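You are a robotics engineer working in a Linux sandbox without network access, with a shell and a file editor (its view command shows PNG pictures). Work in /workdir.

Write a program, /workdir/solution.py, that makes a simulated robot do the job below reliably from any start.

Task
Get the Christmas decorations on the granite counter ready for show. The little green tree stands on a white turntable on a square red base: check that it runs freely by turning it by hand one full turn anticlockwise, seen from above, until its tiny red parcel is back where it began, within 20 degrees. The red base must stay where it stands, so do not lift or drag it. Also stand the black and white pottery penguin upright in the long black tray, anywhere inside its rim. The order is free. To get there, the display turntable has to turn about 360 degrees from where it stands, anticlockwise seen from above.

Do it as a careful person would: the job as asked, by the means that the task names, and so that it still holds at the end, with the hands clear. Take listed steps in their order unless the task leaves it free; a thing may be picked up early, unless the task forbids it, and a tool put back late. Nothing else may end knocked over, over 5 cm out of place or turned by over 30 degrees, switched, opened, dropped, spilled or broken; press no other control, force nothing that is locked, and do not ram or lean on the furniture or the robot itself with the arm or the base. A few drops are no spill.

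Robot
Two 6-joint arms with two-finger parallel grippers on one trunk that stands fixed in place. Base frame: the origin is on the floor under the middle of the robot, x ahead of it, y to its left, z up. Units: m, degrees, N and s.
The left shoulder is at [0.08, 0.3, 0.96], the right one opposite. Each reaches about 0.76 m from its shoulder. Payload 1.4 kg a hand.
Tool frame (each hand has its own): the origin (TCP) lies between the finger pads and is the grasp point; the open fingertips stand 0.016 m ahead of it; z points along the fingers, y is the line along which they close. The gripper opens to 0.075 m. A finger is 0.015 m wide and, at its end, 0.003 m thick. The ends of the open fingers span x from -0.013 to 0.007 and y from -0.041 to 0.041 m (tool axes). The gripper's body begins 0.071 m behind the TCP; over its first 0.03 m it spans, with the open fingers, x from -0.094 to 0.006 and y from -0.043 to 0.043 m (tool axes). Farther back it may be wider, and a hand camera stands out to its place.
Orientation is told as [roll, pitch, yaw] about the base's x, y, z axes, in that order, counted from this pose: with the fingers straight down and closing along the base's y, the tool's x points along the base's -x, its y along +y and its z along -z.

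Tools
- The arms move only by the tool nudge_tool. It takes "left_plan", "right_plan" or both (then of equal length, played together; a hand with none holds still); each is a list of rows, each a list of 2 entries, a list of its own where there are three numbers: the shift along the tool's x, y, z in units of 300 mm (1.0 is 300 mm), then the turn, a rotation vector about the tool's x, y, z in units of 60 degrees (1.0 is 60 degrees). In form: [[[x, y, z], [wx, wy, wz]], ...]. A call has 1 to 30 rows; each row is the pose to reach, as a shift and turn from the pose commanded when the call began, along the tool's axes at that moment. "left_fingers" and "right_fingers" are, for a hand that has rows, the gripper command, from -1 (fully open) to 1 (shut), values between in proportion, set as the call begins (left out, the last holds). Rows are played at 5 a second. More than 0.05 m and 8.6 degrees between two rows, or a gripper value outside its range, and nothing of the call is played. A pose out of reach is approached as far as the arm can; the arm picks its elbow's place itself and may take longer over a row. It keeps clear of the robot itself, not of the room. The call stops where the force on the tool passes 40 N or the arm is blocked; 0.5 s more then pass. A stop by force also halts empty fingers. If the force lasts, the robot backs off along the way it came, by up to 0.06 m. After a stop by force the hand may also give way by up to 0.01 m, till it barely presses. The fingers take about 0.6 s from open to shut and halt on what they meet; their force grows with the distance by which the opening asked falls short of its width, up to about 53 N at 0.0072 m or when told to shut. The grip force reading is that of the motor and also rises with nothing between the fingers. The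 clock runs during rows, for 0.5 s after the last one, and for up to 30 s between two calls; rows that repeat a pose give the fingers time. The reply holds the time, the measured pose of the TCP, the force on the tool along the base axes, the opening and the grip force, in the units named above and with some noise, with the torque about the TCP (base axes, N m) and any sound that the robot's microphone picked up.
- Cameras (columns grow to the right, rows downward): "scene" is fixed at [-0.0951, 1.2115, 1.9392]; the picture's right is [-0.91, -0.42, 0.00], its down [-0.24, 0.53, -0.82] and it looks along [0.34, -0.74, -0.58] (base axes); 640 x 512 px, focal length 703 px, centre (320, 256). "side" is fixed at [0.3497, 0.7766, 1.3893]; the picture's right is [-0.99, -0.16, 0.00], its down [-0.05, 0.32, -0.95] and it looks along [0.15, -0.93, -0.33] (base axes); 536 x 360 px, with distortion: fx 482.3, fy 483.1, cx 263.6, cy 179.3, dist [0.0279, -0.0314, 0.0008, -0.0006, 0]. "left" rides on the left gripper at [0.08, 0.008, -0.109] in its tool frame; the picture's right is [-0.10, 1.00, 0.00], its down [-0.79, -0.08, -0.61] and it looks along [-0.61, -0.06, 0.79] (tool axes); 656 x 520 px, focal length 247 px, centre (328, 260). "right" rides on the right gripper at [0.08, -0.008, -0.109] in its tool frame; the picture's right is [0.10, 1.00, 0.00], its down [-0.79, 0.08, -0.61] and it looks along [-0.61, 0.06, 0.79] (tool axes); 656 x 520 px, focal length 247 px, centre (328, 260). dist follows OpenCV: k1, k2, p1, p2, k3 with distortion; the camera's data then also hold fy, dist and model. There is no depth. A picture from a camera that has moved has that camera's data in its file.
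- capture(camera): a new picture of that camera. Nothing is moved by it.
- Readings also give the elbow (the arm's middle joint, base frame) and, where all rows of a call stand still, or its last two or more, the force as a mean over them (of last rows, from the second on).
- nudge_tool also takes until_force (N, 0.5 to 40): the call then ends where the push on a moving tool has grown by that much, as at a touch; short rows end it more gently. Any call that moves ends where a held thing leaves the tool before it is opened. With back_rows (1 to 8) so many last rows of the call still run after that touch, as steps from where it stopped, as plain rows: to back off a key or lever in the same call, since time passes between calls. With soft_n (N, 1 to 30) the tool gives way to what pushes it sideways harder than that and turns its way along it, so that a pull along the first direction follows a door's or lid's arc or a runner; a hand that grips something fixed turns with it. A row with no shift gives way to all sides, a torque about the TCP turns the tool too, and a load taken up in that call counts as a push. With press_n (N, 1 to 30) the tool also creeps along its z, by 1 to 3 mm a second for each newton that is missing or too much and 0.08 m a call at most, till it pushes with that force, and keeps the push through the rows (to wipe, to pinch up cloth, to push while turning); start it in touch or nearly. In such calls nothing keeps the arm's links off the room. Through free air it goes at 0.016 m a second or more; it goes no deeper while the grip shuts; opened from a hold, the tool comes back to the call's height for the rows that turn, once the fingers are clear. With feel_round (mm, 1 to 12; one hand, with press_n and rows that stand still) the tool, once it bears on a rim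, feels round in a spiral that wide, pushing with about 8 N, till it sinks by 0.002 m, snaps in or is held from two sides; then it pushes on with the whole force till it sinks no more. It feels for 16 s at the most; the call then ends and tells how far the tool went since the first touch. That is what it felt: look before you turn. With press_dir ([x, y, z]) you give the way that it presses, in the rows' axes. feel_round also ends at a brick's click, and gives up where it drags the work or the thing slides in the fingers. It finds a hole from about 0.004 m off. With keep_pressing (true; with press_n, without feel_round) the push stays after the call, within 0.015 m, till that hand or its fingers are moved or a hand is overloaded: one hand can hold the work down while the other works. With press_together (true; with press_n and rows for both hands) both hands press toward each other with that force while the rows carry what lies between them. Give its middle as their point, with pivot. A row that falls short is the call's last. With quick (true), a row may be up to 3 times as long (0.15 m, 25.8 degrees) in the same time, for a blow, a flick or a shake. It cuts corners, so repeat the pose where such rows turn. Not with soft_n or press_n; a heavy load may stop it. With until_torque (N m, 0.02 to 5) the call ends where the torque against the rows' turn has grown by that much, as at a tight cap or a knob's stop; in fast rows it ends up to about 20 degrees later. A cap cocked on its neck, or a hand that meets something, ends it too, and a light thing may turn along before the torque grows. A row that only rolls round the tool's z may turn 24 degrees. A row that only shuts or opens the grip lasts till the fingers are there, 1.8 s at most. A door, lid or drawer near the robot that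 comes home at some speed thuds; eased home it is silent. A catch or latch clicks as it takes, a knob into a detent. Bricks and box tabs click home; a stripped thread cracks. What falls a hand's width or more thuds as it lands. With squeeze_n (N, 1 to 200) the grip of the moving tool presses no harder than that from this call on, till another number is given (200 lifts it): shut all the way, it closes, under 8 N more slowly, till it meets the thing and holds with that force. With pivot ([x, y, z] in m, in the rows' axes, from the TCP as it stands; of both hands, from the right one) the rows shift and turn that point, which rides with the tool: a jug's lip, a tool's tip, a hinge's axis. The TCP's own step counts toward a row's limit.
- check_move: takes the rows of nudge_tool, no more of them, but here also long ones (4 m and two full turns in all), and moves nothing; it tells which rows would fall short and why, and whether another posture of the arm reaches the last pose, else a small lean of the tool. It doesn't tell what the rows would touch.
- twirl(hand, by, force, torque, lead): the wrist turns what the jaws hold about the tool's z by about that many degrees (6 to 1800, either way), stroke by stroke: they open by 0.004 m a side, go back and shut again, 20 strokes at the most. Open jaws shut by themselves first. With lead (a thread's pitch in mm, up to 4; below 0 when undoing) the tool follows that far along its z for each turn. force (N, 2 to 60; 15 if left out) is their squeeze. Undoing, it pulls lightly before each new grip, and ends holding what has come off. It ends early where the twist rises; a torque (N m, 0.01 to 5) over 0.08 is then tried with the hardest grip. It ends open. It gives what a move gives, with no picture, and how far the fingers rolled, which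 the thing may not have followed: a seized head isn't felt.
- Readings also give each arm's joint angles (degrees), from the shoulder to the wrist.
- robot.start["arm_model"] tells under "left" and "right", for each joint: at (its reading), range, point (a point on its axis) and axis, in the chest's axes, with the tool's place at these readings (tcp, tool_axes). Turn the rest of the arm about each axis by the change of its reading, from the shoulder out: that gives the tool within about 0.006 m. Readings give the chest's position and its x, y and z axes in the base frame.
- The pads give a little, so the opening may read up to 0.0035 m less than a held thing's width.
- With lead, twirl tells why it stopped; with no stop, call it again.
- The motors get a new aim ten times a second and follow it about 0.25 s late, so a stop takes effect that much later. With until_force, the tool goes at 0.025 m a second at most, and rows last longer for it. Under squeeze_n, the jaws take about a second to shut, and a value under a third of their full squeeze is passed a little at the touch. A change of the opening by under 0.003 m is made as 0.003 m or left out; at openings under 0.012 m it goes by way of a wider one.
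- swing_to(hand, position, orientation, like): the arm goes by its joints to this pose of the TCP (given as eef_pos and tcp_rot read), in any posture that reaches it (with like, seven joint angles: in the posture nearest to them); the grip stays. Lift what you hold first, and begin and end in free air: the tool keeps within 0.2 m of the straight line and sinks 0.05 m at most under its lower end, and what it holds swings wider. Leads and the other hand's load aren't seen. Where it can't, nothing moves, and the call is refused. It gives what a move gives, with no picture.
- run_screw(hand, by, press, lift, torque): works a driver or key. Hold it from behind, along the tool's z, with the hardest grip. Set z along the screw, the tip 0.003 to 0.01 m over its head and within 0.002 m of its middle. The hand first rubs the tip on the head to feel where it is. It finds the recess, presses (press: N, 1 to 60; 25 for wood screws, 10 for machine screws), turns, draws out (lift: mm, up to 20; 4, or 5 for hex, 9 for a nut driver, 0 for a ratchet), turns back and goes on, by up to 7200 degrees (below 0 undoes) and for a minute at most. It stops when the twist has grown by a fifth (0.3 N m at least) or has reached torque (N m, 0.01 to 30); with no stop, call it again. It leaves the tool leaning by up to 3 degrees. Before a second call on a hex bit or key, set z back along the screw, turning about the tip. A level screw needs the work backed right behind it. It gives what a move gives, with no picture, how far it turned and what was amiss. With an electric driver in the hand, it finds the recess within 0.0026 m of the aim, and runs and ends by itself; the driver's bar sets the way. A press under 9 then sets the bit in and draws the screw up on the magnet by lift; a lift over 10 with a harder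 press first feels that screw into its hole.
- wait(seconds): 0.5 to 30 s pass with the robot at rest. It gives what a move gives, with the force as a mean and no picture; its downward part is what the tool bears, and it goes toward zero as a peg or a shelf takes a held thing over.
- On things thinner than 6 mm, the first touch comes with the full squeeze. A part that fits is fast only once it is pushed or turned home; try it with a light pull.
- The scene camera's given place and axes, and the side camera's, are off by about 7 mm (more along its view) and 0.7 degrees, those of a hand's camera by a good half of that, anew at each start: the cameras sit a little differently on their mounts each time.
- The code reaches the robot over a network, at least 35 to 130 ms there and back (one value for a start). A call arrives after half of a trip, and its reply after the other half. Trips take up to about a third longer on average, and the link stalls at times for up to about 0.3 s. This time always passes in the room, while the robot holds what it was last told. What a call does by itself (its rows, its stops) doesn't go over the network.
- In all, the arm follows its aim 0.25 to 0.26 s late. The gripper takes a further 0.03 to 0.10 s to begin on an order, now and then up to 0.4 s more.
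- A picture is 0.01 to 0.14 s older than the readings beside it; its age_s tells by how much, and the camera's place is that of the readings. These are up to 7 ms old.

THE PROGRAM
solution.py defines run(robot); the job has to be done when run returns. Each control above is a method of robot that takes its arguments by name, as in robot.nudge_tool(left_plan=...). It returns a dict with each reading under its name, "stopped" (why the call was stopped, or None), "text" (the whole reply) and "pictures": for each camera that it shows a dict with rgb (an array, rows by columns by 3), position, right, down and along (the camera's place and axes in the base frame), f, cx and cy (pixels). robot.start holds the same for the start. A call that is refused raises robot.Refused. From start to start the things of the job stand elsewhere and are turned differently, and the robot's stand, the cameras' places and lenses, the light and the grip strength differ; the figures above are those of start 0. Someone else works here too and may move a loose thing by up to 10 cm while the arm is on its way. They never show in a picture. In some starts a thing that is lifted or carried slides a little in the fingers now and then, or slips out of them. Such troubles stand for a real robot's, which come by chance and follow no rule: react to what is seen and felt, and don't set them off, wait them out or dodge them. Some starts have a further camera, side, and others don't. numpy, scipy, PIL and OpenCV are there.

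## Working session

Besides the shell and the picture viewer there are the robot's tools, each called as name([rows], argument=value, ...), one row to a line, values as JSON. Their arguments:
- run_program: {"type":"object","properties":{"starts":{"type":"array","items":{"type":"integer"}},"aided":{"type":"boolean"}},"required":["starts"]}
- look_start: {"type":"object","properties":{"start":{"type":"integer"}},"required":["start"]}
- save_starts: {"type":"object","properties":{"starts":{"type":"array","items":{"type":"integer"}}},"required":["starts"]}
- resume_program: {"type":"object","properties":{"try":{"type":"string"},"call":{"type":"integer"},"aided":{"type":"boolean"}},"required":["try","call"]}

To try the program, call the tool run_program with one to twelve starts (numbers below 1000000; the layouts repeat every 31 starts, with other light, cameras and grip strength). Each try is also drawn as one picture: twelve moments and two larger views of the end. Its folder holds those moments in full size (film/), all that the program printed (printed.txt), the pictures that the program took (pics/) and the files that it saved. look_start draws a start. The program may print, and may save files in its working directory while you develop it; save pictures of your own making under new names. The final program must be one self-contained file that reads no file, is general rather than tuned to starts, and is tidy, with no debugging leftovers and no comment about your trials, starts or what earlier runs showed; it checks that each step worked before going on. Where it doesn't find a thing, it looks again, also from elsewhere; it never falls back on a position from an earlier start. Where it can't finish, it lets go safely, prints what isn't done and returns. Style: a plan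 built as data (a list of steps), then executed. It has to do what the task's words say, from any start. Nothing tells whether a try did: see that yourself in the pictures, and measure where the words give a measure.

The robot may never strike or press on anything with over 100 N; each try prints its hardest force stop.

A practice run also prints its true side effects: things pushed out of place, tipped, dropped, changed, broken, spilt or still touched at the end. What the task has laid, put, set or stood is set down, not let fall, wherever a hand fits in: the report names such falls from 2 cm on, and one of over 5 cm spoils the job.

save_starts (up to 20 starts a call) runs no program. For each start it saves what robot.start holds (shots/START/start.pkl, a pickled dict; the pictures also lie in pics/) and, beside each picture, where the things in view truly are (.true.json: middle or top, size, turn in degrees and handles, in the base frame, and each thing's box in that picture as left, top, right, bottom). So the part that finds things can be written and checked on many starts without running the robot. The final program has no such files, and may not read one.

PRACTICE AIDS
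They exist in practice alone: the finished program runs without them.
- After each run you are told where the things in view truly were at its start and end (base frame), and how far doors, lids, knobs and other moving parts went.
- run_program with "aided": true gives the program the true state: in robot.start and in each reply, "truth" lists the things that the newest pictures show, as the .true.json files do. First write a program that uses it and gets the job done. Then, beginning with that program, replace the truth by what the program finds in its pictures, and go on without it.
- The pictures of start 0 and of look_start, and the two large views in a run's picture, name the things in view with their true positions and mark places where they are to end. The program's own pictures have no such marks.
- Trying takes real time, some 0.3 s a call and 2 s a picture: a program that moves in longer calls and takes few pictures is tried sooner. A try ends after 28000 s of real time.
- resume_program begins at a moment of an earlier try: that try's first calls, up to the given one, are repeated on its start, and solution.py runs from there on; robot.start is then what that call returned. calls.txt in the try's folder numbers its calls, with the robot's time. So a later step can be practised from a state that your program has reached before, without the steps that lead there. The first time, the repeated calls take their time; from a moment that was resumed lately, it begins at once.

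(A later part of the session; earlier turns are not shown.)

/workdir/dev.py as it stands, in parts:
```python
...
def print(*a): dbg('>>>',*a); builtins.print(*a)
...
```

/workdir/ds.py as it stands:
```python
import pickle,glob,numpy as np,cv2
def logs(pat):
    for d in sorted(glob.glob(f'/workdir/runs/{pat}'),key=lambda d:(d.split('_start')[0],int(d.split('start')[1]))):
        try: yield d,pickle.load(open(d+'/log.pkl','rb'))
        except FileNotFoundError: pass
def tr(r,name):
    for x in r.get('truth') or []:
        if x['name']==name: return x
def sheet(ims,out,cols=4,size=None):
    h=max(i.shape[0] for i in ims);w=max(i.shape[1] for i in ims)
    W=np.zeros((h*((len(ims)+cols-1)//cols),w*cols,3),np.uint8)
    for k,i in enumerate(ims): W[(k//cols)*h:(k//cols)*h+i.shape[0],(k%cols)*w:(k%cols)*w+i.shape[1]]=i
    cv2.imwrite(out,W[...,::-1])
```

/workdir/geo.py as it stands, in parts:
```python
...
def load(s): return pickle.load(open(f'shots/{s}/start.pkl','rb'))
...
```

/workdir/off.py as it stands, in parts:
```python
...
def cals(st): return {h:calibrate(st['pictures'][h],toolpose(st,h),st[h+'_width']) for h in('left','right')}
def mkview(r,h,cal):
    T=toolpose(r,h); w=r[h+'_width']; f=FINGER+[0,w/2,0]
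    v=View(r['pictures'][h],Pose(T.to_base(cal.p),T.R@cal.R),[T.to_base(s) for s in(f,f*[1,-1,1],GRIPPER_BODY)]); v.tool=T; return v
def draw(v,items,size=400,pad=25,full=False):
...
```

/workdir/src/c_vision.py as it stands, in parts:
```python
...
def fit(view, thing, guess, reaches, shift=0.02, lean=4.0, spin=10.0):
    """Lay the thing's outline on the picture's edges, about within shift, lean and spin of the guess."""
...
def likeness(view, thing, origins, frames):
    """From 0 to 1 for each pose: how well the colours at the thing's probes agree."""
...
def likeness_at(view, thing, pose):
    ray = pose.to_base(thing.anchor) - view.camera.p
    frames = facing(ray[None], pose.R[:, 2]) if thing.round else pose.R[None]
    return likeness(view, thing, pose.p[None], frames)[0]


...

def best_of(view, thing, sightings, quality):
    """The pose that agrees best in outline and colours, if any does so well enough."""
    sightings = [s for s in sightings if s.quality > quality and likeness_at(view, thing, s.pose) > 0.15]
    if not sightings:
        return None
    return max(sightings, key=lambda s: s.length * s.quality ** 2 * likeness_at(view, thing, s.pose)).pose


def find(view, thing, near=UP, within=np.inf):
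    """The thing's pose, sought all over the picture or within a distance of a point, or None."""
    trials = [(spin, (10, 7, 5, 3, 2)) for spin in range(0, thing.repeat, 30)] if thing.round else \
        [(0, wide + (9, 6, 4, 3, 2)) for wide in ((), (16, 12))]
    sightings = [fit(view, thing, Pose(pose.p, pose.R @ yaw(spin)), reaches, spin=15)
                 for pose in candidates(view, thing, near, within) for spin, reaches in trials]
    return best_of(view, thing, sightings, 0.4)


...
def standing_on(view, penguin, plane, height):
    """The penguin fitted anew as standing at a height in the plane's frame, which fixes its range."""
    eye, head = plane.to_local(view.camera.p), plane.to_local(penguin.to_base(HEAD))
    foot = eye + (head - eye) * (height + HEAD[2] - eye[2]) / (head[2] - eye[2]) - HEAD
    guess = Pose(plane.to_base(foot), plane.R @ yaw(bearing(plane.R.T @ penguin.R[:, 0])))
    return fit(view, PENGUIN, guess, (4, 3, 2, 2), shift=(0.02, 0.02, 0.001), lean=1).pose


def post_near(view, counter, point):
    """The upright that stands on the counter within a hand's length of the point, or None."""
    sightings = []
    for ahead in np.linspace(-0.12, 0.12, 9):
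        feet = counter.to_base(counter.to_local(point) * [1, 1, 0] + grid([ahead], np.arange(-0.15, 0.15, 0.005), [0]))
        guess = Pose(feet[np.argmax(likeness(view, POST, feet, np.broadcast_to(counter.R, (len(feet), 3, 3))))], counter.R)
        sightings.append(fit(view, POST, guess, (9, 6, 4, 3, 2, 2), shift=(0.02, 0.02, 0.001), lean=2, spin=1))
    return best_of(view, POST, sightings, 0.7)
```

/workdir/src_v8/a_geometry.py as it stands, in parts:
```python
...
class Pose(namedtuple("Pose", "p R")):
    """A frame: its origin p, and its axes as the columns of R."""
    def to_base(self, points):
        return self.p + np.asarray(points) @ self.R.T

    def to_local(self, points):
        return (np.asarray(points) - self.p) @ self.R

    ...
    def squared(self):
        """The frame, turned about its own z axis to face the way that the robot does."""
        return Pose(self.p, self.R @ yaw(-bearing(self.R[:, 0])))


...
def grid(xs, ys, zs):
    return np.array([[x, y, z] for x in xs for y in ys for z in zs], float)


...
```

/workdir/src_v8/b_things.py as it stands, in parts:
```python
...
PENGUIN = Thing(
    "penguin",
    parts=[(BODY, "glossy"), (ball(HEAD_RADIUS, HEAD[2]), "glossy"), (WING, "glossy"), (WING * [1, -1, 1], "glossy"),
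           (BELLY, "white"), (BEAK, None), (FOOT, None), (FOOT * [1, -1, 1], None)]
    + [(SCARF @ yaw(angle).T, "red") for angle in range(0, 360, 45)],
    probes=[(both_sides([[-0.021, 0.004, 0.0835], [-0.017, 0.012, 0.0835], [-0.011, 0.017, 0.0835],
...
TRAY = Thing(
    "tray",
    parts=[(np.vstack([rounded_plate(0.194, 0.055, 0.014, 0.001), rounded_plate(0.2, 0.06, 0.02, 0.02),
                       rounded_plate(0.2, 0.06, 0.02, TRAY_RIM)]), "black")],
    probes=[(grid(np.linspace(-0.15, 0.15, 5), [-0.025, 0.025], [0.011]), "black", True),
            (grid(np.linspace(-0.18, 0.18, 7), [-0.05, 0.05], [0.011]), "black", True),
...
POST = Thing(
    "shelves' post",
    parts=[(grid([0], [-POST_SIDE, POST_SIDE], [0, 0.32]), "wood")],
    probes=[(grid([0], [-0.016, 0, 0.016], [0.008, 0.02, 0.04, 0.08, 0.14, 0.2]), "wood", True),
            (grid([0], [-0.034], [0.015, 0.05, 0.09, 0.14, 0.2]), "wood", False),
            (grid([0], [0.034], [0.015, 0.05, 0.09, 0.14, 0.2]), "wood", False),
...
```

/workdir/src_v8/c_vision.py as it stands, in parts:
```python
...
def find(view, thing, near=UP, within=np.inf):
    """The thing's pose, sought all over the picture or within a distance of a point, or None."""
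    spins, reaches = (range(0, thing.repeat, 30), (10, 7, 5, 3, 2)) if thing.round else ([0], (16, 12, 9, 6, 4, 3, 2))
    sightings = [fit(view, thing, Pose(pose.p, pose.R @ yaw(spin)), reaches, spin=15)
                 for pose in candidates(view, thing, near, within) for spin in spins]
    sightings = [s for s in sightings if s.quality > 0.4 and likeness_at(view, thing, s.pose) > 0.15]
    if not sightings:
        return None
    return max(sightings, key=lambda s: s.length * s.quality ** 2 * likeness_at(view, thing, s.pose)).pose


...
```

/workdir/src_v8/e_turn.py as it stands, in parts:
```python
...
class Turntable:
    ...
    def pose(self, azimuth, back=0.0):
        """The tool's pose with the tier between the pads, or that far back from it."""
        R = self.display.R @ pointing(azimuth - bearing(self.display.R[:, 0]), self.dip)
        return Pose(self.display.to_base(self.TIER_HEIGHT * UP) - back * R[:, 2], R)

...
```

```bash
cd /workdir && cat > p6.py <<'E'
from off import *
import pickle
ims=[]
for run,k in [('035_start69',0),('035_start69',1),('035_start70',0),('035_start83',0),('035_start79',0),('024_start60',1)]:
    st=pickle.load(open(f'runs/{run}/start.pkl','rb')); L=pickle.load(open(f'runs/{run}/log.pkl','rb')); cal=cals(st)
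    step,h,r,n=[l for l in L if l[0].startswith('survey')][k]
    v=mkview(r,h,cal[h]); pe,tr=find(v,PENGUIN),find(v,TRAY); counter=tr.squared(); pe=standing_on(v,pe,counter,0); print(run)
    for ahead in np.linspace(-0.12, 0.12, 9):
        feet = counter.to_base(counter.to_local(pe.p) * [1, 1, 0] + grid([ahead], np.arange(-0.15, 0.15, 0.005), [0]))
        guess = Pose(feet[np.argmax(likeness(v, POST, feet, np.broadcast_to(counter.R, (len(feet), 3, 3))))], counter.R)
        s=fit(v, POST, guess, (9, 6, 4, 3, 2, 2), shift=(0.02, 0.02, 0.001), lean=2, spin=1)
        print('  ',round(ahead,2),((s.pose.p-pe.p)*1000).round(),round(s.quality,2),round(s.length,1),round(likeness_at(v,POST,s.pose),2))
    ims.append(draw(v,[(POST,post_near(v,counter,pe.p)),(PENGUIN,pe)],500))
cv2.imwrite('pics/p2.png',np.vstack([np.hstack(ims[i:i+3]) for i in(0,3)])[...,::-1])
E
python p6.py
```

```text
035_start69
   -0.12 [  1. -55.   0.] 0.86 58.1 0.47
   -0.09 [  2. -55.  -1.] 0.88 58.8 0.47
   -0.06 [  3. -55.  -1.] 0.88 58.4 0.47
   -0.03 [  5. -55.  -2.] 0.87 58.6 0.47
   0.0 [  6. -55.  -2.] 0.89 58.7 0.47
   0.03 [  7. -55.  -2.] 0.88 59.3 0.47
   0.06 [ 29. -57.  -2.] 0.86 59.3 0.54
   0.09 [  88. -157.   -6.] 0.11 68.4 0.14
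   0.12 [121.  57.   2.] 0.1 32.8 0.1
035_start69
   -0.12 [-67. -54.   0.] 0.59 46.5 0.27
   -0.09 [-67. -54.   0.] 0.57 46.6 0.27
   -0.06 [-65. -54.  -1.] 0.58 46.7 0.27
   -0.03 [  2. -56.  -1.] 0.92 46.8 0.49
   0.0 [  3. -56.  -2.] 0.92 46.9 0.49
   0.03 [ 23. -56.  -1.] 0.91 46.4 0.57
   0.06 [ 24. -56.  -1.] 0.91 46.4 0.57
   0.09 [110. 143.   5.] 0.03 40.8 0.1
   0.12 [93. 83.  2.] 0.09 31.6 0.12
035_start70
   -0.12 [-146.  -86.   -5.] 0.42 40.5 0.18
   -0.09 [-66. -81.  -2.] 0.47 37.4 0.27
   -0.06 [-37. -79.  -0.] 0.58 36.8 0.42
   -0.03 [-42. -80.   2.] 0.58 36.0 0.42
   0.0 [  4. -77.   4.] 1.0 35.2 0.62
   0.03 [ 20. -74.   8.] 1.0 34.8 0.65
   0.06 [  67. -160.   14.] 0.05 52.0 0.14
   0.09 [  98. -162.   16.] 0.03 53.2 0.14
   0.12 [ 116. -145.   19.] 0.01 49.5 0.16
035_start83
   -0.12 [ -6. -96.  -4.] 0.88 49.1 0.6
   -0.09 [ -1. -96.  -3.] 0.88 49.4 0.62
   -0.06 [ 12. -96.  -1.] 0.99 49.4 0.7
   -0.03 [ 10. -96.  -0.] 0.99 48.7 0.64
   0.0 [  9. -96.   1.] 0.99 49.1 0.65
   0.03 [  7. -96.   2.] 0.99 48.4 0.65
   0.06 [  5. -96.   2.] 0.99 47.7 0.64
   0.09 [ 89. 130.   3.] 0.02 28.4 0.13
   0.12 [120. 145.   4.] 0.0 28.5 0.14
035_start79
   -0.12 [-119.    4.    5.] 0.12 39.0 0.16
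   -0.09 [ -92. -109.    6.] 0.1 57.9 0.14
   -0.06 [-36.  -7.   3.] 0.38 34.5 0.16
   -0.03 [-33.  23.   1.] 0.25 34.8 0.11
   0.0 [14. -3.  1.] 0.48 32.6 0.13
   0.03 [28.  0. -1.] 0.52 32.5 0.18
   0.06 [  56. -127.    1.] 0.16 60.8 0.17
   0.09 [  61. -131.    0.] 0.14 61.5 0.17
   0.12 [134. -12.  -3.] 0.19 34.3 0.17
024_start60
   -0.12 [-121.  -38.   10.] 0.4 40.8 0.21
   -0.09 [-108.  -35.    8.] 0.38 40.5 0.18
   -0.06 [-36.  10.   5.] 0.22 33.2 0.14
   -0.03 [-33.  22.   2.] 0.26 33.8 0.14
   0.0 [ 7. 34. -0.] 0.28 30.5 0.16
   0.03 [22. 26. -3.] 0.16 30.8 0.22
   0.06 [ 63. -33.  -3.] 0.19 41.5 0.17
   0.09 [ 96. -26.  -5.] 0.18 42.4 0.15
   0.12 [100.   4.  -8.] 0.56 34.9 0.22
```

View /workdir/pics/p2.png

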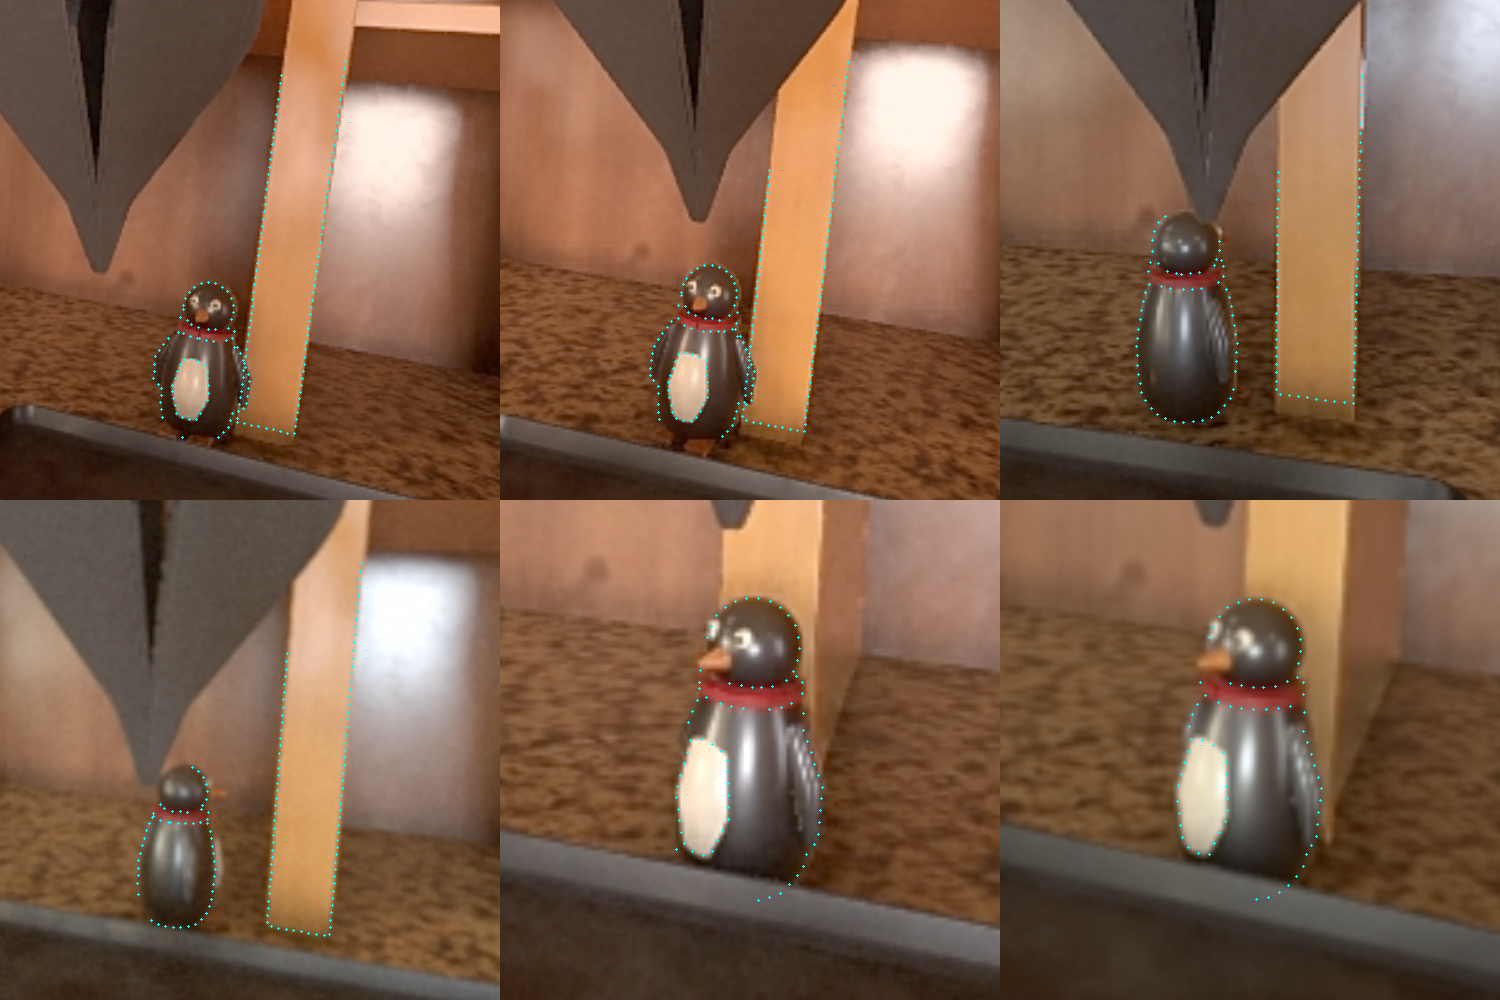

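```bash
cd /workdir && python - <<'E'
p='src/c_vision.py'; s=open(p).read()
old=s[s.index("def best_of"):s.index("def find(")]
s=s.replace(old,"")
s=s.replace("    return best_of(view, thing, sightings, 0.4)\n",'''    sightings = [s for s in sightings if s.quality > 0.4 and likeness_at(view, thing, s.pose) > 0.15]
    if not sightings:
        return None
    return max(sightings, key=lambda s: s.length * s.quality ** 2 * likeness_at(view, thing, s.pose)).pose
''')
s=s.replace("    return best_of(view, POST, sightings, 0.7)\n",'''    best = max(sightings, key=lambda s: s.quality - 2 * s.pose.p[0])
    return best.pose if best.quality > 0.7 and likeness_at(view, POST, best.pose) > 0.15 else None
''')
s=s.replace('"""The upright that stands on the counter within a hand\'s length of the point, or None."""','"""The upright on the counter within a hand\'s length of the point, or None; in doubt, it is taken to be the nearer."""')
open(p,'w').write(s)
E
time python p5.py; sh mk.sh
```

```text
024_start36 r [  3. -62.] [  3. -62.] q0.92 | l [  4. -64.] [  1. -63.] q0.9 0.1
024_start38 r [  4. -55.] [  2. -55.] q0.91 | r [  2. -56.] [  3. -56.] q0.9 | r [ -15. -152.] [ -11. -153.] q0.96 0.1
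024_start41 r [  3. -59.] [  0. -60.] q0.89 | l [  1. -63.] [  0. -62.] q0.88 0.2
024_start48 r None None q0.84 | r None None q0.87 0.2
024_start52 r [  7. -95.] [  6. -95.] q0.91 | r [  5. -95.] [  6. -96.] q0.86 0.1
024_start55 r None None q0.95 | r [39. 54.] [31. 51.] q0.89 0.1
024_start56 r [ -2. -65.] [ -5. -65.] q0.92 | r [ -3. -65.] [ -2. -65.] q0.88 0.2
024_start57 r [ -9. -55.] [ -9. -55.] q0.9 | r [-64. -65.] [ -8. -59.] q0.71 | r [-91. -93.] [-90. -93.] q0.85 0.1
024_start60 r None None q0.88 | r [43. -8.] None q0.86 0.2
024_start61 r [21. 62.] [22. 62.] q0.91 | r [20. 62.] [18. 61.] q0.86 | r [ -9. 127.] [-11. 126.] q0.91 | r [ -8. 127.] [-10. 127.] q0.92 0.1
035_start67 r [  5. -60.] [  3. -61.] q0.88 | l [  5. -64.] [  4. -64.] q0.91 0.3
035_start69 r [  7. -55.] [  6. -55.] q0.88 | r [  4. -56.] [  2. -56.] q0.91 | r [  8. -57.] [  4. -56.] q0.88 | r [  6. -57.] [  3. -57.] q0.9 0.2
035_start70 r [  2. -77.] [  4. -77.] q0.83 | r [  5. -80.] [  6. -80.] q0.84 0.2
035_start72 r [  9. -60.] [  8. -61.] q0.92 | l [  3. -61.] [  3. -61.] q0.89 0.2
035_start75 r None None q0.97 | l [ -32. -156.] [ -32. -156.] q0.94 | r None None q0.97 | l [ -32. -157.] [ -32. -157.] q0.95 0.2
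035_start79 r None None q0.87 | r None None q0.88 0.2
035_start83 r [  7. -96.] [  5. -96.] q0.91 | r [  4. -95.] [  6. -95.] q0.9 0.2
035_start87 r [ -3. -66.] [ -8. -66.] q0.89 | r [ -1. -66.] [ -6. -66.] q0.92 0.2
035_start88 r [ -5. -55.] [ -6. -56.] q0.92 | l [-12. -51.] [-12. -51.] q0.88 0.1
035_start92 r [18. 62.] [16. 62.] q0.87 | r [19. 62.] [17. 62.] q0.85 0.2
036_start10 r [  3. -58.] [  3. -58.] q0.9 | l [  1. -63.] [  1. -63.] q0.96 0.2
036_start16 r None None q0.88 | l [ -22. -188.] [ -21. -189.] q0.84 0.1
036_start67 r [  4. -61.] [  3. -61.] q0.9 | l [  5. -65.] [  6. -65.] q0.88 0.1
036_start7 r [  5. -55.] [  2. -55.] q0.88 | r [  3. -55.] [  1. -55.] q0.93 0.2
036_start75 r None None q0.95 | l [ -32. -157.] [ -32. -157.] q0.95 0.2
036_start88 r [-46. -67.] [ -8. -57.] q0.92 | r [ -7. -59.] [-10. -59.] q0.84 | r [ -6. -57.] [ -7. -57.] q0.92 | r [ -8. -59.] [-10. -59.] q0.81 0.2
037_start119 r [ -3. -55.] [ -5. -56.] q0.95 | l [-10. -53.] [-10. -52.] q0.9 | r [ -2. -55.] [ -4. -56.] q0.92 | r [ -6. -53.] [ -6. -53.] q0.92 0.2
037_start150 r [ -4. -57.] [ -6. -57.] q0.92 | r [ -8. -59.] [-10. -59.] q0.81 0.2
037_start181 r None [ -4. -56.] q0.93 | r [-65. -63.] [ -9. -59.] q0.74 | r [ -4. -56.] [ -5. -56.] q0.91 | l [ -7. -53.] [ -8. -52.] q0.9 0.2
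037_start88 r [-44. -66.] [ -7. -57.] q0.93 | r [ -7. -58.] [ -7. -59.] q0.82 0.2
real	2m42.821s
user	5m2.049s
sys	0m1.449s
```

run_program(starts=[217,218,219,220,221,222,223,224,225,226,227,228])

```text
start 217: the program ran to its end; ended at 196 s after 79 calls; force stops 0; side effects: none; picture: runs/038_start217/film.png
truly, at the start (base frame, m): display turntable middle [0.55, 0.167, 1.014], turned to 0.0 degrees (shut 0.0, open 360.0); pottery penguin middle [0.682, -0.059, 0.994], turned 82.0 degrees; black tray top [0.546, -0.133, 0.938], turned 88.0 degrees; turning display switch middle [0.545, 0.231, 0.958], slid to 0.0 (shut 0.0, open 0.01); turning tree display middle [0.55, 0.168, 0.959], turned -90.0 degrees; left stocking holder middle [0.245, -0.59, 0.893], turned -90.0 degrees; long black tray middle [0.546, -0.133, 0.945], turned 88.0 degrees; stocking loop middle [0.21, -0.591, 0.844], turned -91.0 degrees; tall cookie tin middle [0.6, 0.413, 1.048], turned -90.0 degrees; cookie tin lid middle [0.6, 0.413, 1.155], turned -90.0 degrees; near cupboard left door middle [0.493, 0.348, 0.509], turned to 0.0 degrees (shut 0.0, open 88.0); left christmas stocking middle [0.212, -0.588, 0.558], its own corners [[0.249, -0.492, 0.457], [0.196, -0.63, 0.342], [0.167, -0.702, 0.735], [0.212, -0.588, 0.821]], 20% lying open; near cupboard right door middle [0.493, -0.17, 0.509], turned to 0.0 degrees (shut 0.0, open 88.0)
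truly, at the end (base frame, m): display turntable middle [0.55, 0.167, 1.014], turned to 362.2 degrees (shut 0.0, open 360.0); pottery penguin middle [0.558, -0.088, 0.998], turned 82.0 degrees; black tray top [0.546, -0.133, 0.938], turned 88.0 degrees; turning display switch middle [0.545, 0.231, 0.958], slid to 0.0 (shut 0.0, open 0.01); long black tray middle [0.546, -0.133, 0.945], turned 88.0 degrees; turning tree display middle [0.55, 0.168, 0.959], turned -90.0 degrees; tall cookie tin middle [0.6, 0.413, 1.048], turned -90.0 degrees; cookie tin lid middle [0.6, 0.413, 1.155], turned -90.0 degrees; left stocking holder middle [0.245, -0.59, 0.893], turned -90.0 degrees; stocking loop middle [0.21, -0.591, 0.844], turned -91.0 degrees
truly, parts that move: display turntable turns from 0 (shut) to 360 (open) degrees: 0 at the start, -0.1 to 362.2 on the way, 362.2 at the end; turning display switch slides from 0 (shut) to 10 (open) mm: 0 at the start, 0 to 0 on the way, 0 at the end; near cupboard left door turns from 0 (shut) to 88 (open) degrees: 0 at the start, 0 to 0 on the way, 0 at the end; near cupboard right door turns from 0 (shut) to 88 (open) degrees: 0 at the start, 0 to 0 on the way, 0 at the end
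The turntable has turned by 362 degrees; its base is 2 mm from where it stood.
The penguin stands in the tray, 6 mm from its middle line.

start 218: the program ran to its end; ended at 191 s after 76 calls; force stops 0; side effects: none; picture: runs/038_start218/film.png
truly, at the start (base frame, m): display turntable middle [0.55, 0.269, 1.014], turned to 0.0 degrees (shut 0.0, open 360.0); pottery penguin middle [0.648, -0.027, 0.994], turned -120.0 degrees; black tray top [0.55, -0.045, 0.938], turned -90.0 degrees; left stocking holder middle [0.245, -0.49, 0.893], turned -90.0 degrees; turning display switch middle [0.545, 0.333, 0.958], slid to 0.0 (shut 0.0, open 0.01); turning tree display middle [0.55, 0.27, 0.959], turned -90.0 degrees; stocking loop middle [0.21, -0.491, 0.844], turned -91.0 degrees; large pine cone middle [0.395, -0.535, 1.011], turned -90.0 degrees; long black tray middle [0.55, -0.045, 0.945], turned -90.0 degrees; tall cookie tin middle [0.6, 0.515, 1.048], turned -90.0 degrees; left christmas stocking middle [0.212, -0.488, 0.558], its own corners [[0.249, -0.392, 0.457], [0.196, -0.53, 0.342], [0.167, -0.602, 0.735], [0.212, -0.488, 0.821]], 20% lying open; near cupboard left door middle [0.493, 0.448, 0.509], turned to 0.0 degrees (shut 0.0, open 88.0)
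truly, at the end (base frame, m): display turntable middle [0.551, 0.27, 1.014], turned to 364.1 degrees (shut 0.0, open 360.0); pottery penguin middle [0.558, -0.006, 0.998], turned -120.0 degrees; black tray top [0.55, -0.045, 0.938], turned -90.0 degrees; turning tree display middle [0.55, 0.27, 0.959], turned -90.0 degrees; turning display switch middle [0.545, 0.333, 0.958], slid to 0.0 (shut 0.0, open 0.01); left stocking holder middle [0.245, -0.49, 0.893], turned -90.0 degrees; long black tray middle [0.55, -0.045, 0.945], turned -90.0 degrees; large pine cone middle [0.395, -0.535, 1.011], turned -90.0 degrees; stocking loop middle [0.21, -0.491, 0.844], turned -91.0 degrees; tall cookie tin middle [0.6, 0.515, 1.048], turned -90.0 degrees; cookie tin lid middle [0.6, 0.515, 1.155], turned -90.0 degrees
truly, parts that move: display turntable turns from 0 (shut) to 360 (open) degrees: 0 at the start, 0 to 364.1 on the way, 364.1 at the end; turning display switch slides from 0 (shut) to 10 (open) mm: 0 at the start, 0 to 0 on the way, 0 at the end; near cupboard left door turns from 0 (shut) to 88 (open) degrees: 0 at the start, 0 to 0 on the way, 0 at the end
The turntable has turned by 364 degrees; its base is 1 mm from where it stood.
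The penguin stands in the tray, 4 mm from its middle line.

start 219: the program ran to its end; ended at 334 s after 120 calls; force stops 0; side effects: none; picture: runs/038_start219/film.png
truly, at the start (base frame, m): display turntable middle [0.55, 0.202, 1.014], turned to 0.0 degrees (shut 0.0, open 360.0); pottery penguin middle [0.675, -0.042, 0.994], turned -90.0 degrees; black tray top [0.55, -0.112, 0.938], turned -90.0 degrees; turning display switch middle [0.545, 0.266, 0.958], slid to 0.0 (shut 0.0, open 0.01); turning tree display middle [0.55, 0.203, 0.959], turned -90.0 degrees; long black tray middle [0.55, -0.112, 0.945], turned -90.0 degrees; tall cookie tin middle [0.6, 0.448, 1.048], turned -90.0 degrees; left christmas stocking middle [0.212, -0.538, 0.558], its own corners [[0.249, -0.442, 0.457], [0.196, -0.58, 0.342], [0.167, -0.652, 0.735], [0.212, -0.538, 0.821]], 20% lying open; cookie tin lid middle [0.6, 0.448, 1.155], turned -90.0 degrees; near cupboard left door middle [0.493, 0.398, 0.509], turned to 0.0 degrees (shut 0.0, open 88.0)
truly, at the end (base frame, m): display turntable middle [0.551, 0.203, 1.014], turned to 362.5 degrees (shut 0.0, open 360.0); pottery penguin middle [0.539, -0.076, 0.998], turned -88.0 degrees; black tray top [0.545, -0.113, 0.938], turned -89.0 degrees; turning display switch middle [0.546, 0.266, 0.958], slid to 0.0 (shut 0.0, open 0.01); turning tree display middle [0.551, 0.203, 0.959], turned -90.0 degrees; long black tray middle [0.545, -0.113, 0.945], turned -89.0 degrees; tall cookie tin middle [0.6, 0.448, 1.048], turned -90.0 degrees; cookie tin lid middle [0.6, 0.448, 1.155], turned -90.0 degrees
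truly, parts that move: display turntable turns from 0 (shut) to 360 (open) degrees: 0 at the start, 0 to 362.5 on the way, 362.5 at the end; turning display switch slides from 0 (shut) to 10 (open) mm: 0 at the start, 0 to 0 on the way, 0 at the end; near cupboard left door turns from 0 (shut) to 88 (open) degrees: 0 at the start, 0 to 0 on the way, 0 at the end
The turntable has turned by 362 degrees; its base is 2 mm from where it stood.
Lift: the right arm fell short (stopped in row 11 (right hand): the held thing left the tool; the commanded pose is now the measured one).
Approach: the penguin is no longer where it stood.
The penguin stands in the tray, 7 mm from its middle line.

start 220: the program ran to its end; ended at 208 s after 86 calls; force stops 0; side effects: none; picture: runs/038_start220/film.png
truly, at the start (base frame, m): display turntable middle [0.55, 0.301, 1.014], turned to 0.0 degrees (shut 0.0, open 360.0); pottery penguin middle [0.669, 0.001, 0.994], turned -107.0 degrees; black tray top [0.55, -0.013, 0.938], turned -90.0 degrees; turning tree display middle [0.55, 0.302, 0.959], turned -90.0 degrees; long black tray middle [0.55, -0.013, 0.945], turned -90.0 degrees; left christmas stocking middle [0.212, -0.538, 0.558], its own corners [[0.249, -0.442, 0.457], [0.196, -0.58, 0.342], [0.167, -0.652, 0.735], [0.212, -0.538, 0.821]], 20% lying open; tall cookie tin middle [0.6, 0.547, 1.048], turned -90.0 degrees; near cupboard left door middle [0.493, 0.398, 0.509], turned to 0.0 degrees (shut 0.0, open 88.0)
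truly, at the end (base frame, m): display turntable middle [0.551, 0.301, 1.014], turned to 360.3 degrees (shut 0.0, open 360.0); pottery penguin middle [0.549, -0.041, 0.998], turned -107.0 degrees; black tray top [0.55, -0.013, 0.938], turned -90.0 degrees; turning tree display middle [0.55, 0.302, 0.959], turned -90.0 degrees; long black tray middle [0.55, -0.013, 0.945], turned -90.0 degrees; tall cookie tin middle [0.6, 0.547, 1.048], turned -90.0 degrees; cookie tin lid middle [0.6, 0.547, 1.155], turned -90.0 degrees
truly, parts that move: display turntable turns from 0 (shut) to 360 (open) degrees: 0 at the start, 0 to 360.3 on the way, 360.3 at the end; near cupboard left door turns from 0 (shut) to 88 (open) degrees: 0 at the start, 0 to 0 on the way, 0 at the end
The turntable has turned by 360 degrees; its base is 2 mm from where it stood.
The penguin stands in the tray, 4 mm from its middle line.

start 221: the program ran to its end; ended at 223 s after 89 calls; force stops 0; side effects: none; picture: runs/038_start221/film.png
truly, at the start (base frame, m): display turntable middle [0.55, 0.285, 1.014], turned to 0.0 degrees (shut 0.0, open 360.0); pottery penguin middle [0.675, 0.027, 0.994], turned 74.0 degrees; black tray top [0.55, -0.029, 0.938], turned -90.0 degrees; left stocking holder middle [0.245, -0.49, 0.893], turned -90.0 degrees; turning display switch middle [0.545, 0.349, 0.958], slid to 0.0 (shut 0.0, open 0.01); turning tree display middle [0.55, 0.286, 0.959], turned -90.0 degrees; stocking loop middle [0.21, -0.491, 0.844], turned -91.0 degrees; long black tray middle [0.55, -0.029, 0.945], turned -90.0 degrees; left christmas stocking middle [0.212, -0.488, 0.558], its own corners [[0.249, -0.392, 0.457], [0.196, -0.53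, 0.342], [0.167, -0.602, 0.735], [0.212, -0.488, 0.821]], 20% lying open; tall cookie tin middle [0.6, 0.53, 1.048], turned -90.0 degrees; near cupboard left door middle [0.493, 0.448, 0.509], turned to 0.0 degrees (shut 0.0, open 88.0)
truly, at the end (base frame, m): display turntable middle [0.55, 0.285, 1.014], turned to 362.6 degrees (shut 0.0, open 360.0); pottery penguin middle [0.556, 0.068, 0.998], turned 74.0 degrees; black tray top [0.55, -0.029, 0.938], turned -90.0 degrees; turning tree display middle [0.55, 0.285, 0.959], turned -90.0 degrees; turning display switch middle [0.545, 0.348, 0.958], slid to 0.0 (shut 0.0, open 0.01); left stocking holder middle [0.245, -0.49, 0.893], turned -90.0 degrees; long black tray middle [0.55, -0.029, 0.945], turned -90.0 degrees; stocking loop middle [0.21, -0.491, 0.844], turned -91.0 degrees; tall cookie tin middle [0.6, 0.53, 1.048], turned -90.0 degrees; cookie tin lid middle [0.6, 0.53, 1.155], turned -90.0 degrees
truly, parts that move: display turntable turns from 0 (shut) to 360 (open) degrees: 0 at the start, -0.4 to 362.6 on the way, 362.6 at the end; turning display switch slides from 0 (shut) to 10 (open) mm: 0 at the start, 0 to 0 on the way, 0 at the end; near cupboard left door turns from 0 (shut) to 88 (open) degrees: 0 at the start, 0 to 0 on the way, 0 at the end
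The turntable has turned by 362 degrees; its base is 3 mm from where it stood.
The penguin stands in the tray, 2 mm from its middle line.

start 222: the program ran to its end; ended at 251 s after 92 calls; force stops 0; side effects: none; picture: runs/038_start222/film.png
truly, at the start (base frame, m): display turntable middle [0.55, 0.257, 1.014], turned to 0.0 degrees (shut 0.0, open 360.0); pottery penguin middle [0.683, -0.006, 0.994], turned -171.0 degrees; black tray top [0.55, -0.057, 0.938], turned -90.0 degrees; left stocking holder middle [0.245, -0.49, 0.893], turned -90.0 degrees; turning display switch middle [0.545, 0.321, 0.958], slid to 0.0 (shut 0.0, open 0.01); turning tree display middle [0.55, 0.258, 0.959], turned -90.0 degrees; stocking loop middle [0.21, -0.491, 0.844], turned -91.0 degrees; long black tray middle [0.55, -0.057, 0.945], turned -90.0 degrees; tall cookie tin middle [0.6, 0.503, 1.048], turned -90.0 degrees; left christmas stocking middle [0.212, -0.488, 0.558], its own corners [[0.249, -0.392, 0.457], [0.196, -0.53, 0.342], [0.167, -0.602, 0.735], [0.212, -0.488, 0.821]], 20% lying open; near cupboard left door middle [0.493, 0.448, 0.509], turned to 0.0 degrees (shut 0.0, open 88.0); near cupboard right door middle [0.493, -0.07, 0.509], turned to 0.0 degrees (shut 0.0, open 88.0)
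truly, at the end (base frame, m): display turntable middle [0.552, 0.26, 1.014], turned to 363.3 degrees (shut 0.0, open 360.0); pottery penguin middle [0.555, 0.052, 0.998], turned 177.0 degrees; black tray top [0.55, -0.057, 0.938], turned -90.0 degrees; turning tree display middle [0.552, 0.26, 0.959], turned -90.0 degrees; turning display switch middle [0.546, 0.323, 0.958], slid to 0.0 (shut 0.0, open 0.01); long black tray middle [0.55, -0.057, 0.945], turned -90.0 degrees; left stocking holder middle [0.245, -0.49, 0.893], turned -90.0 degrees; stocking loop middle [0.21, -0.491, 0.844], turned -91.0 degrees; tall cookie tin middle [0.6, 0.503, 1.048], turned -90.0 degrees; cookie tin lid middle [0.6, 0.503, 1.155], turned -90.0 degrees
truly, parts that move: display turntable turns from 0 (shut) to 360 (open) degrees: 0 at the start, 0 to 363.3 on the way, 363.3 at the end; turning display switch slides from 0 (shut) to 10 (open) mm: 0 at the start, 0 to 0 on the way, 0 at the end; near cupboard left door turns from 0 (shut) to 88 (open) degrees: 0 at the start, 0 to 0 on the way, 0 at the end; near cupboard right door turns from 0 (shut) to 88 (open) degrees: 0 at the start, 0 to 0 on the way, 0 at the end
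The turntable has turned by 362 degrees; its base is 2 mm from where it stood.
Approach: the penguin is no longer where it stood.
The penguin stands in the tray, 8 mm from its middle line.

start 223: the program ran to its end; ended at 231 s after 96 calls; force stops 0; side effects: none; picture: runs/038_start223/film.png
truly, at the start (base frame, m): display turntable middle [0.55, 0.267, 1.014], turned to 0.0 degrees (shut 0.0, open 360.0); pottery penguin middle [0.678, 0.005, 0.994], turned -160.0 degrees; black tray top [0.55, -0.047, 0.938], turned -90.0 degrees; left stocking holder middle [0.245, -0.49, 0.893], turned -90.0 degrees; turning tree display middle [0.55, 0.268, 0.959], turned -90.0 degrees; stocking loop middle [0.21, -0.491, 0.844], turned -91.0 degrees; long black tray middle [0.55, -0.047, 0.945], turned -90.0 degrees; tall cookie tin middle [0.6, 0.512, 1.048], turned -90.0 degrees; left christmas stocking middle [0.212, -0.488, 0.558], its own corners [[0.249, -0.392, 0.457], [0.196, -0.53, 0.342], [0.167, -0.602, 0.735], [0.212, -0.488, 0.821]], 20% lying open; near cupboard left door middle [0.493, 0.448, 0.509], turned to 0.0 degrees (shut 0.0, open 88.0)
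truly, at the end (base frame, m): display turntable middle [0.551, 0.268, 1.014], turned to 361.6 degrees (shut 0.0, open 360.0); pottery penguin middle [0.552, 0.068, 0.998], turned -161.0 degrees; black tray top [0.55, -0.047, 0.938], turned -90.0 degrees; turning tree display middle [0.55, 0.269, 0.959], turned -90.0 degrees; left stocking holder middle [0.245, -0.49, 0.893], turned -90.0 degrees; long black tray middle [0.55, -0.047, 0.945], turned -90.0 degrees; stocking loop middle [0.21, -0.491, 0.844], turned -91.0 degrees; tall cookie tin middle [0.6, 0.512, 1.048], turned -90.0 degrees; cookie tin lid middle [0.6, 0.512, 1.155], turned -90.0 degrees
truly, parts that move: display turntable turns from 0 (shut) to 360 (open) degrees: 0 at the start, 0 to 361.6 on the way, 361.6 at the end; near cupboard left door turns from 0 (shut) to 88 (open) degrees: 0 at the start, 0 to 0 on the way, 0 at the end
The turntable has turned by 362 degrees; its base is 1 mm from where it stood.
The penguin stands in the tray, 2 mm from its middle line.

start 224: the program ran to its end; ended at 263 s after 97 calls; force stops 0; side effects: none; picture: runs/038_start224/film.png
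truly, at the start (base frame, m): display turntable middle [0.6, 0.079, 1.014], turned to 0.0 degrees (shut 0.0, open 360.0); pottery penguin middle [0.727, -0.164, 0.994], turned -98.0 degrees; black tray top [0.6, -0.235, 0.938], turned -90.0 degrees; long black tray middle [0.6, -0.235, 0.945], turned -90.0 degrees; turning display switch middle [0.595, 0.143, 0.958], slid to 0.0 (shut 0.0, open 0.01); tall cookie tin middle [0.65, 0.325, 1.048], turned -90.0 degrees; turning tree display middle [0.6, 0.08, 0.959], turned -90.0 degrees; left stocking holder middle [0.295, -0.64, 0.893], turned -90.0 degrees; stocking loop middle [0.26, -0.641, 0.844], turned -91.0 degrees; cookie tin lid middle [0.65, 0.325, 1.155], turned -90.0 degrees; large pine cone middle [0.445, -0.685, 1.011], turned -90.0 degrees; near cupboard left door middle [0.543, 0.298, 0.509], turned to 0.0 degrees (shut 0.0, open 88.0); near cupboard right door middle [0.543, -0.22, 0.509], turned to 0.0 degrees (shut 0.0, open 88.0)
truly, at the end (base frame, m): display turntable middle [0.602, 0.08, 1.014], turned to 361.5 degrees (shut 0.0, open 360.0); pottery penguin middle [0.599, -0.125, 0.998], turned -95.0 degrees; black tray top [0.6, -0.235, 0.938], turned -90.0 degrees; long black tray middle [0.6, -0.235, 0.945], turned -90.0 degrees; turning display switch middle [0.596, 0.143, 0.958], slid to 0.0 (shut 0.0, open 0.01); tall cookie tin middle [0.65, 0.325, 1.048], turned -90.0 degrees; turning tree display middle [0.601, 0.08, 0.959], turned -90.0 degrees; cookie tin lid middle [0.65, 0.325, 1.155], turned -90.0 degrees; left stocking holder middle [0.295, -0.64, 0.893], turned -90.0 degrees
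truly, parts that move: display turntable turns from 0 (shut) to 360 (open) degrees: 0 at the start, -0.5 to 361.6 on the way, 361.5 at the end; turning display switch slides from 0 (shut) to 10 (open) mm: 0 at the start, 0 to 0 on the way, 0 at the end; near cupboard left door turns from 0 (shut) to 88 (open) degrees: 0 at the start, 0 to 0 on the way, 0 at the end; near cupboard right door turns from 0 (shut) to 88 (open) degrees: 0 at the start, 0 to 0 on the way, 0 at the end
The turntable has turned by 361 degrees; its base is 1 mm from where it stood.
Approach: the penguin is no longer where it stood.
The penguin stands in the tray, 2 mm from its middle line.

start 225: the program ran to its end; ended at 198 s after 81 calls; force stops 0; side effects: none; picture: runs/038_start225/film.png
truly, at the start (base frame, m): display turntable middle [0.55, 0.24, 1.014], turned to 0.0 degrees (shut 0.0, open 360.0); pottery penguin middle [0.686, -0.092, 0.994], turned 51.0 degrees; black tray top [0.545, -0.044, 0.938], turned -92.0 degrees; turning display switch middle [0.545, 0.304, 0.958], slid to 0.0 (shut 0.0, open 0.01); turning tree display middle [0.55, 0.241, 0.959], turned -90.0 degrees; left stocking holder middle [0.245, -0.59, 0.893], turned -90.0 degrees; stocking loop middle [0.21, -0.591, 0.844], turned -91.0 degrees; long black tray middle [0.545, -0.044, 0.945], turned -92.0 degrees; tall cookie tin middle [0.6, 0.486, 1.048], turned -90.0 degrees; near cupboard left door middle [0.493, 0.348, 0.509], turned to 0.0 degrees (shut 0.0, open 88.0); left christmas stocking middle [0.212, -0.588, 0.558], its own corners [[0.249, -0.492, 0.457], [0.196, -0.63, 0.342], [0.167, -0.702, 0.735], [0.212, -0.588, 0.821]], 20% lying open; near cupboard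 right door middle [0.493, -0.17, 0.509], turned to 0.0 degrees (shut 0.0, open 88.0); cookie tin lid middle [0.6, 0.486, 1.155], turned -90.0 degrees
truly, at the end (base frame, m): display turntable middle [0.551, 0.241, 1.014], turned to 363.2 degrees (shut 0.0, open 360.0); pottery penguin middle [0.555, -0.09, 0.998], turned 49.0 degrees; black tray top [0.545, -0.044, 0.938], turned -92.0 degrees; turning display switch middle [0.545, 0.304, 0.958], slid to 0.0 (shut 0.0, open 0.01); turning tree display middle [0.55, 0.241, 0.959], turned -90.0 degrees; long black tray middle [0.545, -0.044, 0.945], turned -92.0 degrees; tall cookie tin middle [0.6, 0.486, 1.048], turned -90.0 degrees; left stocking holder middle [0.245, -0.59, 0.893], turned -90.0 degrees; cookie tin lid middle [0.6, 0.486, 1.155], turned -90.0 degrees; stocking loop middle [0.21, -0.591, 0.844], turned -91.0 degrees
truly, parts that move: display turntable turns from 0 (shut) to 360 (open) degrees: 0 at the start, 0 to 363.2 on the way, 363.2 at the end; turning display switch slides from 0 (shut) to 10 (open) mm: 0 at the start, 0 to 0 on the way, 0 at the end; near cupboard left door turns from 0 (shut) to 88 (open) degrees: 0 at the start, 0 to 0 on the way, 0 at the end; near cupboard right door turns from 0 (shut) to 88 (open) degrees: 0 at the start, 0 to 0 on the way, 0 at the end
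The turntable has turned by 363 degrees; its base is 2 mm from where it stood.
The penguin stands in the tray, 7 mm from its middle line.

start 226: the program ran to its end; ended at 225 s after 87 calls; force stops 0; side effects: none; picture: runs/038_start226/film.png
truly, at the start (base frame, m): display turntable middle [0.55, 0.152, 1.014], turned to 0.0 degrees (shut 0.0, open 360.0); pottery penguin middle [0.686, -0.08, 0.994], turned -147.0 degrees; black tray top [0.55, -0.162, 0.938], turned -90.0 degrees; turning display switch middle [0.545, 0.216, 0.958], slid to 0.0 (shut 0.0, open 0.01); long black tray middle [0.55, -0.162, 0.945], turned -90.0 degrees; turning tree display middle [0.55, 0.153, 0.959], turned -90.0 degrees; tall cookie tin middle [0.6, 0.398, 1.048], turned -90.0 degrees; cookie tin lid middle [0.6, 0.398, 1.155], turned -90.0 degrees; near cupboard right door middle [0.493, -0.27, 0.509], turned to 0.0 degrees (shut 0.0, open 88.0); near cupboard left door middle [0.493, 0.248, 0.509], turned to 0.0 degrees (shut 0.0, open 88.0)
truly, at the end (base frame, m): display turntable middle [0.551, 0.152, 1.014], turned to 361.9 degrees (shut 0.0, open 360.0); pottery penguin middle [0.549, -0.15, 0.998], turned -131.0 degrees; black tray top [0.55, -0.162, 0.938], turned -90.0 degrees; turning display switch middle [0.546, 0.216, 0.958], slid to 0.0 (shut 0.0, open 0.01); long black tray middle [0.55, -0.162, 0.945], turned -90.0 degrees; turning tree display middle [0.551, 0.153, 0.959], turned -90.0 degrees; tall cookie tin middle [0.6, 0.398, 1.048], turned -90.0 degrees; cookie tin lid middle [0.6, 0.398, 1.155], turned -90.0 degrees
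truly, parts that move: display turntable turns from 0 (shut) to 360 (open) degrees: 0 at the start, 0 to 361.9 on the way, 361.9 at the end; turning display switch slides from 0 (shut) to 10 (open) mm: 0 at the start, 0 to 0 on the way, 0 at the end; near cupboard right door turns from 0 (shut) to 88 (open) degrees: 0 at the start, 0 to 0 on the way, 0 at the end; near cupboard left door turns from 0 (shut) to 88 (open) degrees: 0 at the start, 0 to 0 on the way, 0 at the end
The turntable has turned by 361 degrees; its base is 2 mm from where it stood.
Approach: the penguin is no longer where it stood.
The penguin stands in the tray, 1 mm from its middle line.

start 227: the program ran to its end; ended at 301 s after 119 calls; force stops 0; side effects: none; picture: runs/038_start227/film.png
truly, at the start (base frame, m): display turntable middle [0.55, 0.268, 1.014], turned to 0.0 degrees (shut 0.0, open 360.0); pottery penguin middle [0.686, -0.007, 0.994], turned 142.0 degrees; black tray top [0.545, -0.06, 0.938], turned -94.0 degrees; left stocking holder middle [0.245, -0.49, 0.893], turned -90.0 degrees; turning tree display middle [0.55, 0.269, 0.959], turned -90.0 degrees; stocking loop middle [0.21, -0.491, 0.844], turned -91.0 degrees; long black tray middle [0.545, -0.06, 0.945], turned -94.0 degrees; tall cookie tin middle [0.6, 0.514, 1.048], turned -90.0 degrees; left christmas stocking middle [0.212, -0.488, 0.558], its own corners [[0.249, -0.392, 0.457], [0.196, -0.53, 0.342], [0.167, -0.602, 0.735], [0.212, -0.488, 0.821]], 20% lying open; near cupboard left door middle [0.493, 0.448, 0.509], turned to 0.0 degrees (shut 0.0, open 88.0)
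truly, at the end (base frame, m): display turntable middle [0.55, 0.268, 1.014], turned to 357.6 degrees (shut 0.0, open 360.0); pottery penguin middle [0.551, 0.051, 0.998], turned -156.0 degrees; black tray top [0.544, -0.06, 0.938], turned -93.0 degrees; turning tree display middle [0.55, 0.268, 0.959], turned -90.0 degrees; long black tray middle [0.544, -0.06, 0.945], turned -93.0 degrees; left stocking holder middle [0.245, -0.49, 0.893], turned -90.0 degrees; stocking loop middle [0.21, -0.491, 0.844], turned -91.0 degrees; tall cookie tin middle [0.6, 0.514, 1.048], turned -90.0 degrees; cookie tin lid middle [0.6, 0.514, 1.155], turned -90.0 degrees
truly, parts that move: display turntable turns from 0 (shut) to 360 (open) degrees: 0 at the start, -0.1 to 357.6 on the way, 357.6 at the end; near cupboard left door turns from 0 (shut) to 88 (open) degrees: 0 at the start, 0 to 0 on the way, 0 at the end
The turntable has turned by 357 degrees; its base is 2 mm from where it stood.
Lift: the left arm fell short (stopped in row 15 (left hand): the held thing left the tool; the commanded pose is now the measured one).
Carry: the penguin is not in the fingers.
The penguin stands in the tray, 3 mm from its middle line.

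start 228: the program ran to its end; ended at 451 s after 180 calls; force stops 0; side effects: penguin figurine tipped; penguin figurine was dropped, not set down; pottery penguin was let fall 5 cm into its place; picture: runs/038_start228/film.png
truly, at the start (base frame, m): display turntable middle [0.55, 0.069, 1.014], turned to 0.0 degrees (shut 0.0, open 360.0); pottery penguin middle [0.673, -0.154, 0.994], turned -163.0 degrees; black tray top [0.55, -0.245, 0.938], turned -90.0 degrees; long black tray middle [0.55, -0.245, 0.945], turned -90.0 degrees; turning display switch middle [0.545, 0.133, 0.958], slid to 0.0 (shut 0.0, open 0.01); tall cookie tin middle [0.6, 0.315, 1.048], turned -90.0 degrees; turning tree display middle [0.55, 0.07, 0.959], turned -90.0 degrees; cookie tin lid middle [0.6, 0.315, 1.155], turned -90.0 degrees; near cupboard right door middle [0.493, -0.27, 0.509], turned to 0.0 degrees (shut 0.0, open 88.0); near cupboard left door middle [0.493, 0.248, 0.509], turned to 0.0 degrees (shut 0.0, open 88.0)
truly, at the end (base frame, m): display turntable middle [0.551, 0.069, 1.014], turned to 360.6 degrees (shut 0.0, open 360.0); pottery penguin middle [0.567, -0.27, 0.967], turned -169.0 degrees; black tray top [0.552, -0.245, 0.938], turned -90.0 degrees; long black tray middle [0.552, -0.245, 0.945], turned -90.0 degrees; turning display switch middle [0.545, 0.133, 0.958], slid to 0.0 (shut 0.0, open 0.01); tall cookie tin middle [0.6, 0.315, 1.048], turned -90.0 degrees; turning tree display middle [0.55, 0.07, 0.959], turned -90.0 degrees; cookie tin lid middle [0.6, 0.315, 1.155], turned -90.0 degrees
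truly, parts that move: display turntable turns from 0 (shut) to 360 (open) degrees: 0 at the start, 0 to 360.6 on the way, 360.6 at the end; turning display switch slides from 0 (shut) to 10 (open) mm: 0 at the start, 0 to 0 on the way, 0 at the end; near cupboard right door turns from 0 (shut) to 88 (open) degrees: 0 at the start, 0 to 0 on the way, 0 at the end; near cupboard left door turns from 0 (shut) to 88 (open) degrees: 0 at the start, 0 to 0 on the way, 0 at the end
The turntable has turned by 359 degrees; its base is 3 mm from where it stood.
Carry: the right arm fell short (stopped in row 16 (right hand): the held thing left the tool; the commanded pose is now the measured one).
Survey: can't find the penguin and the tray.
Survey: can't find the penguin and the tray.
Survey: can't find the penguin and the tray.
Survey: can't find the penguin and the tray.
Survey: can't find the penguin and the tray.
Survey: can't find the penguin and the tray.
Survey: can't find the penguin and the tray.
Not done: stand the penguin in the tray.
```

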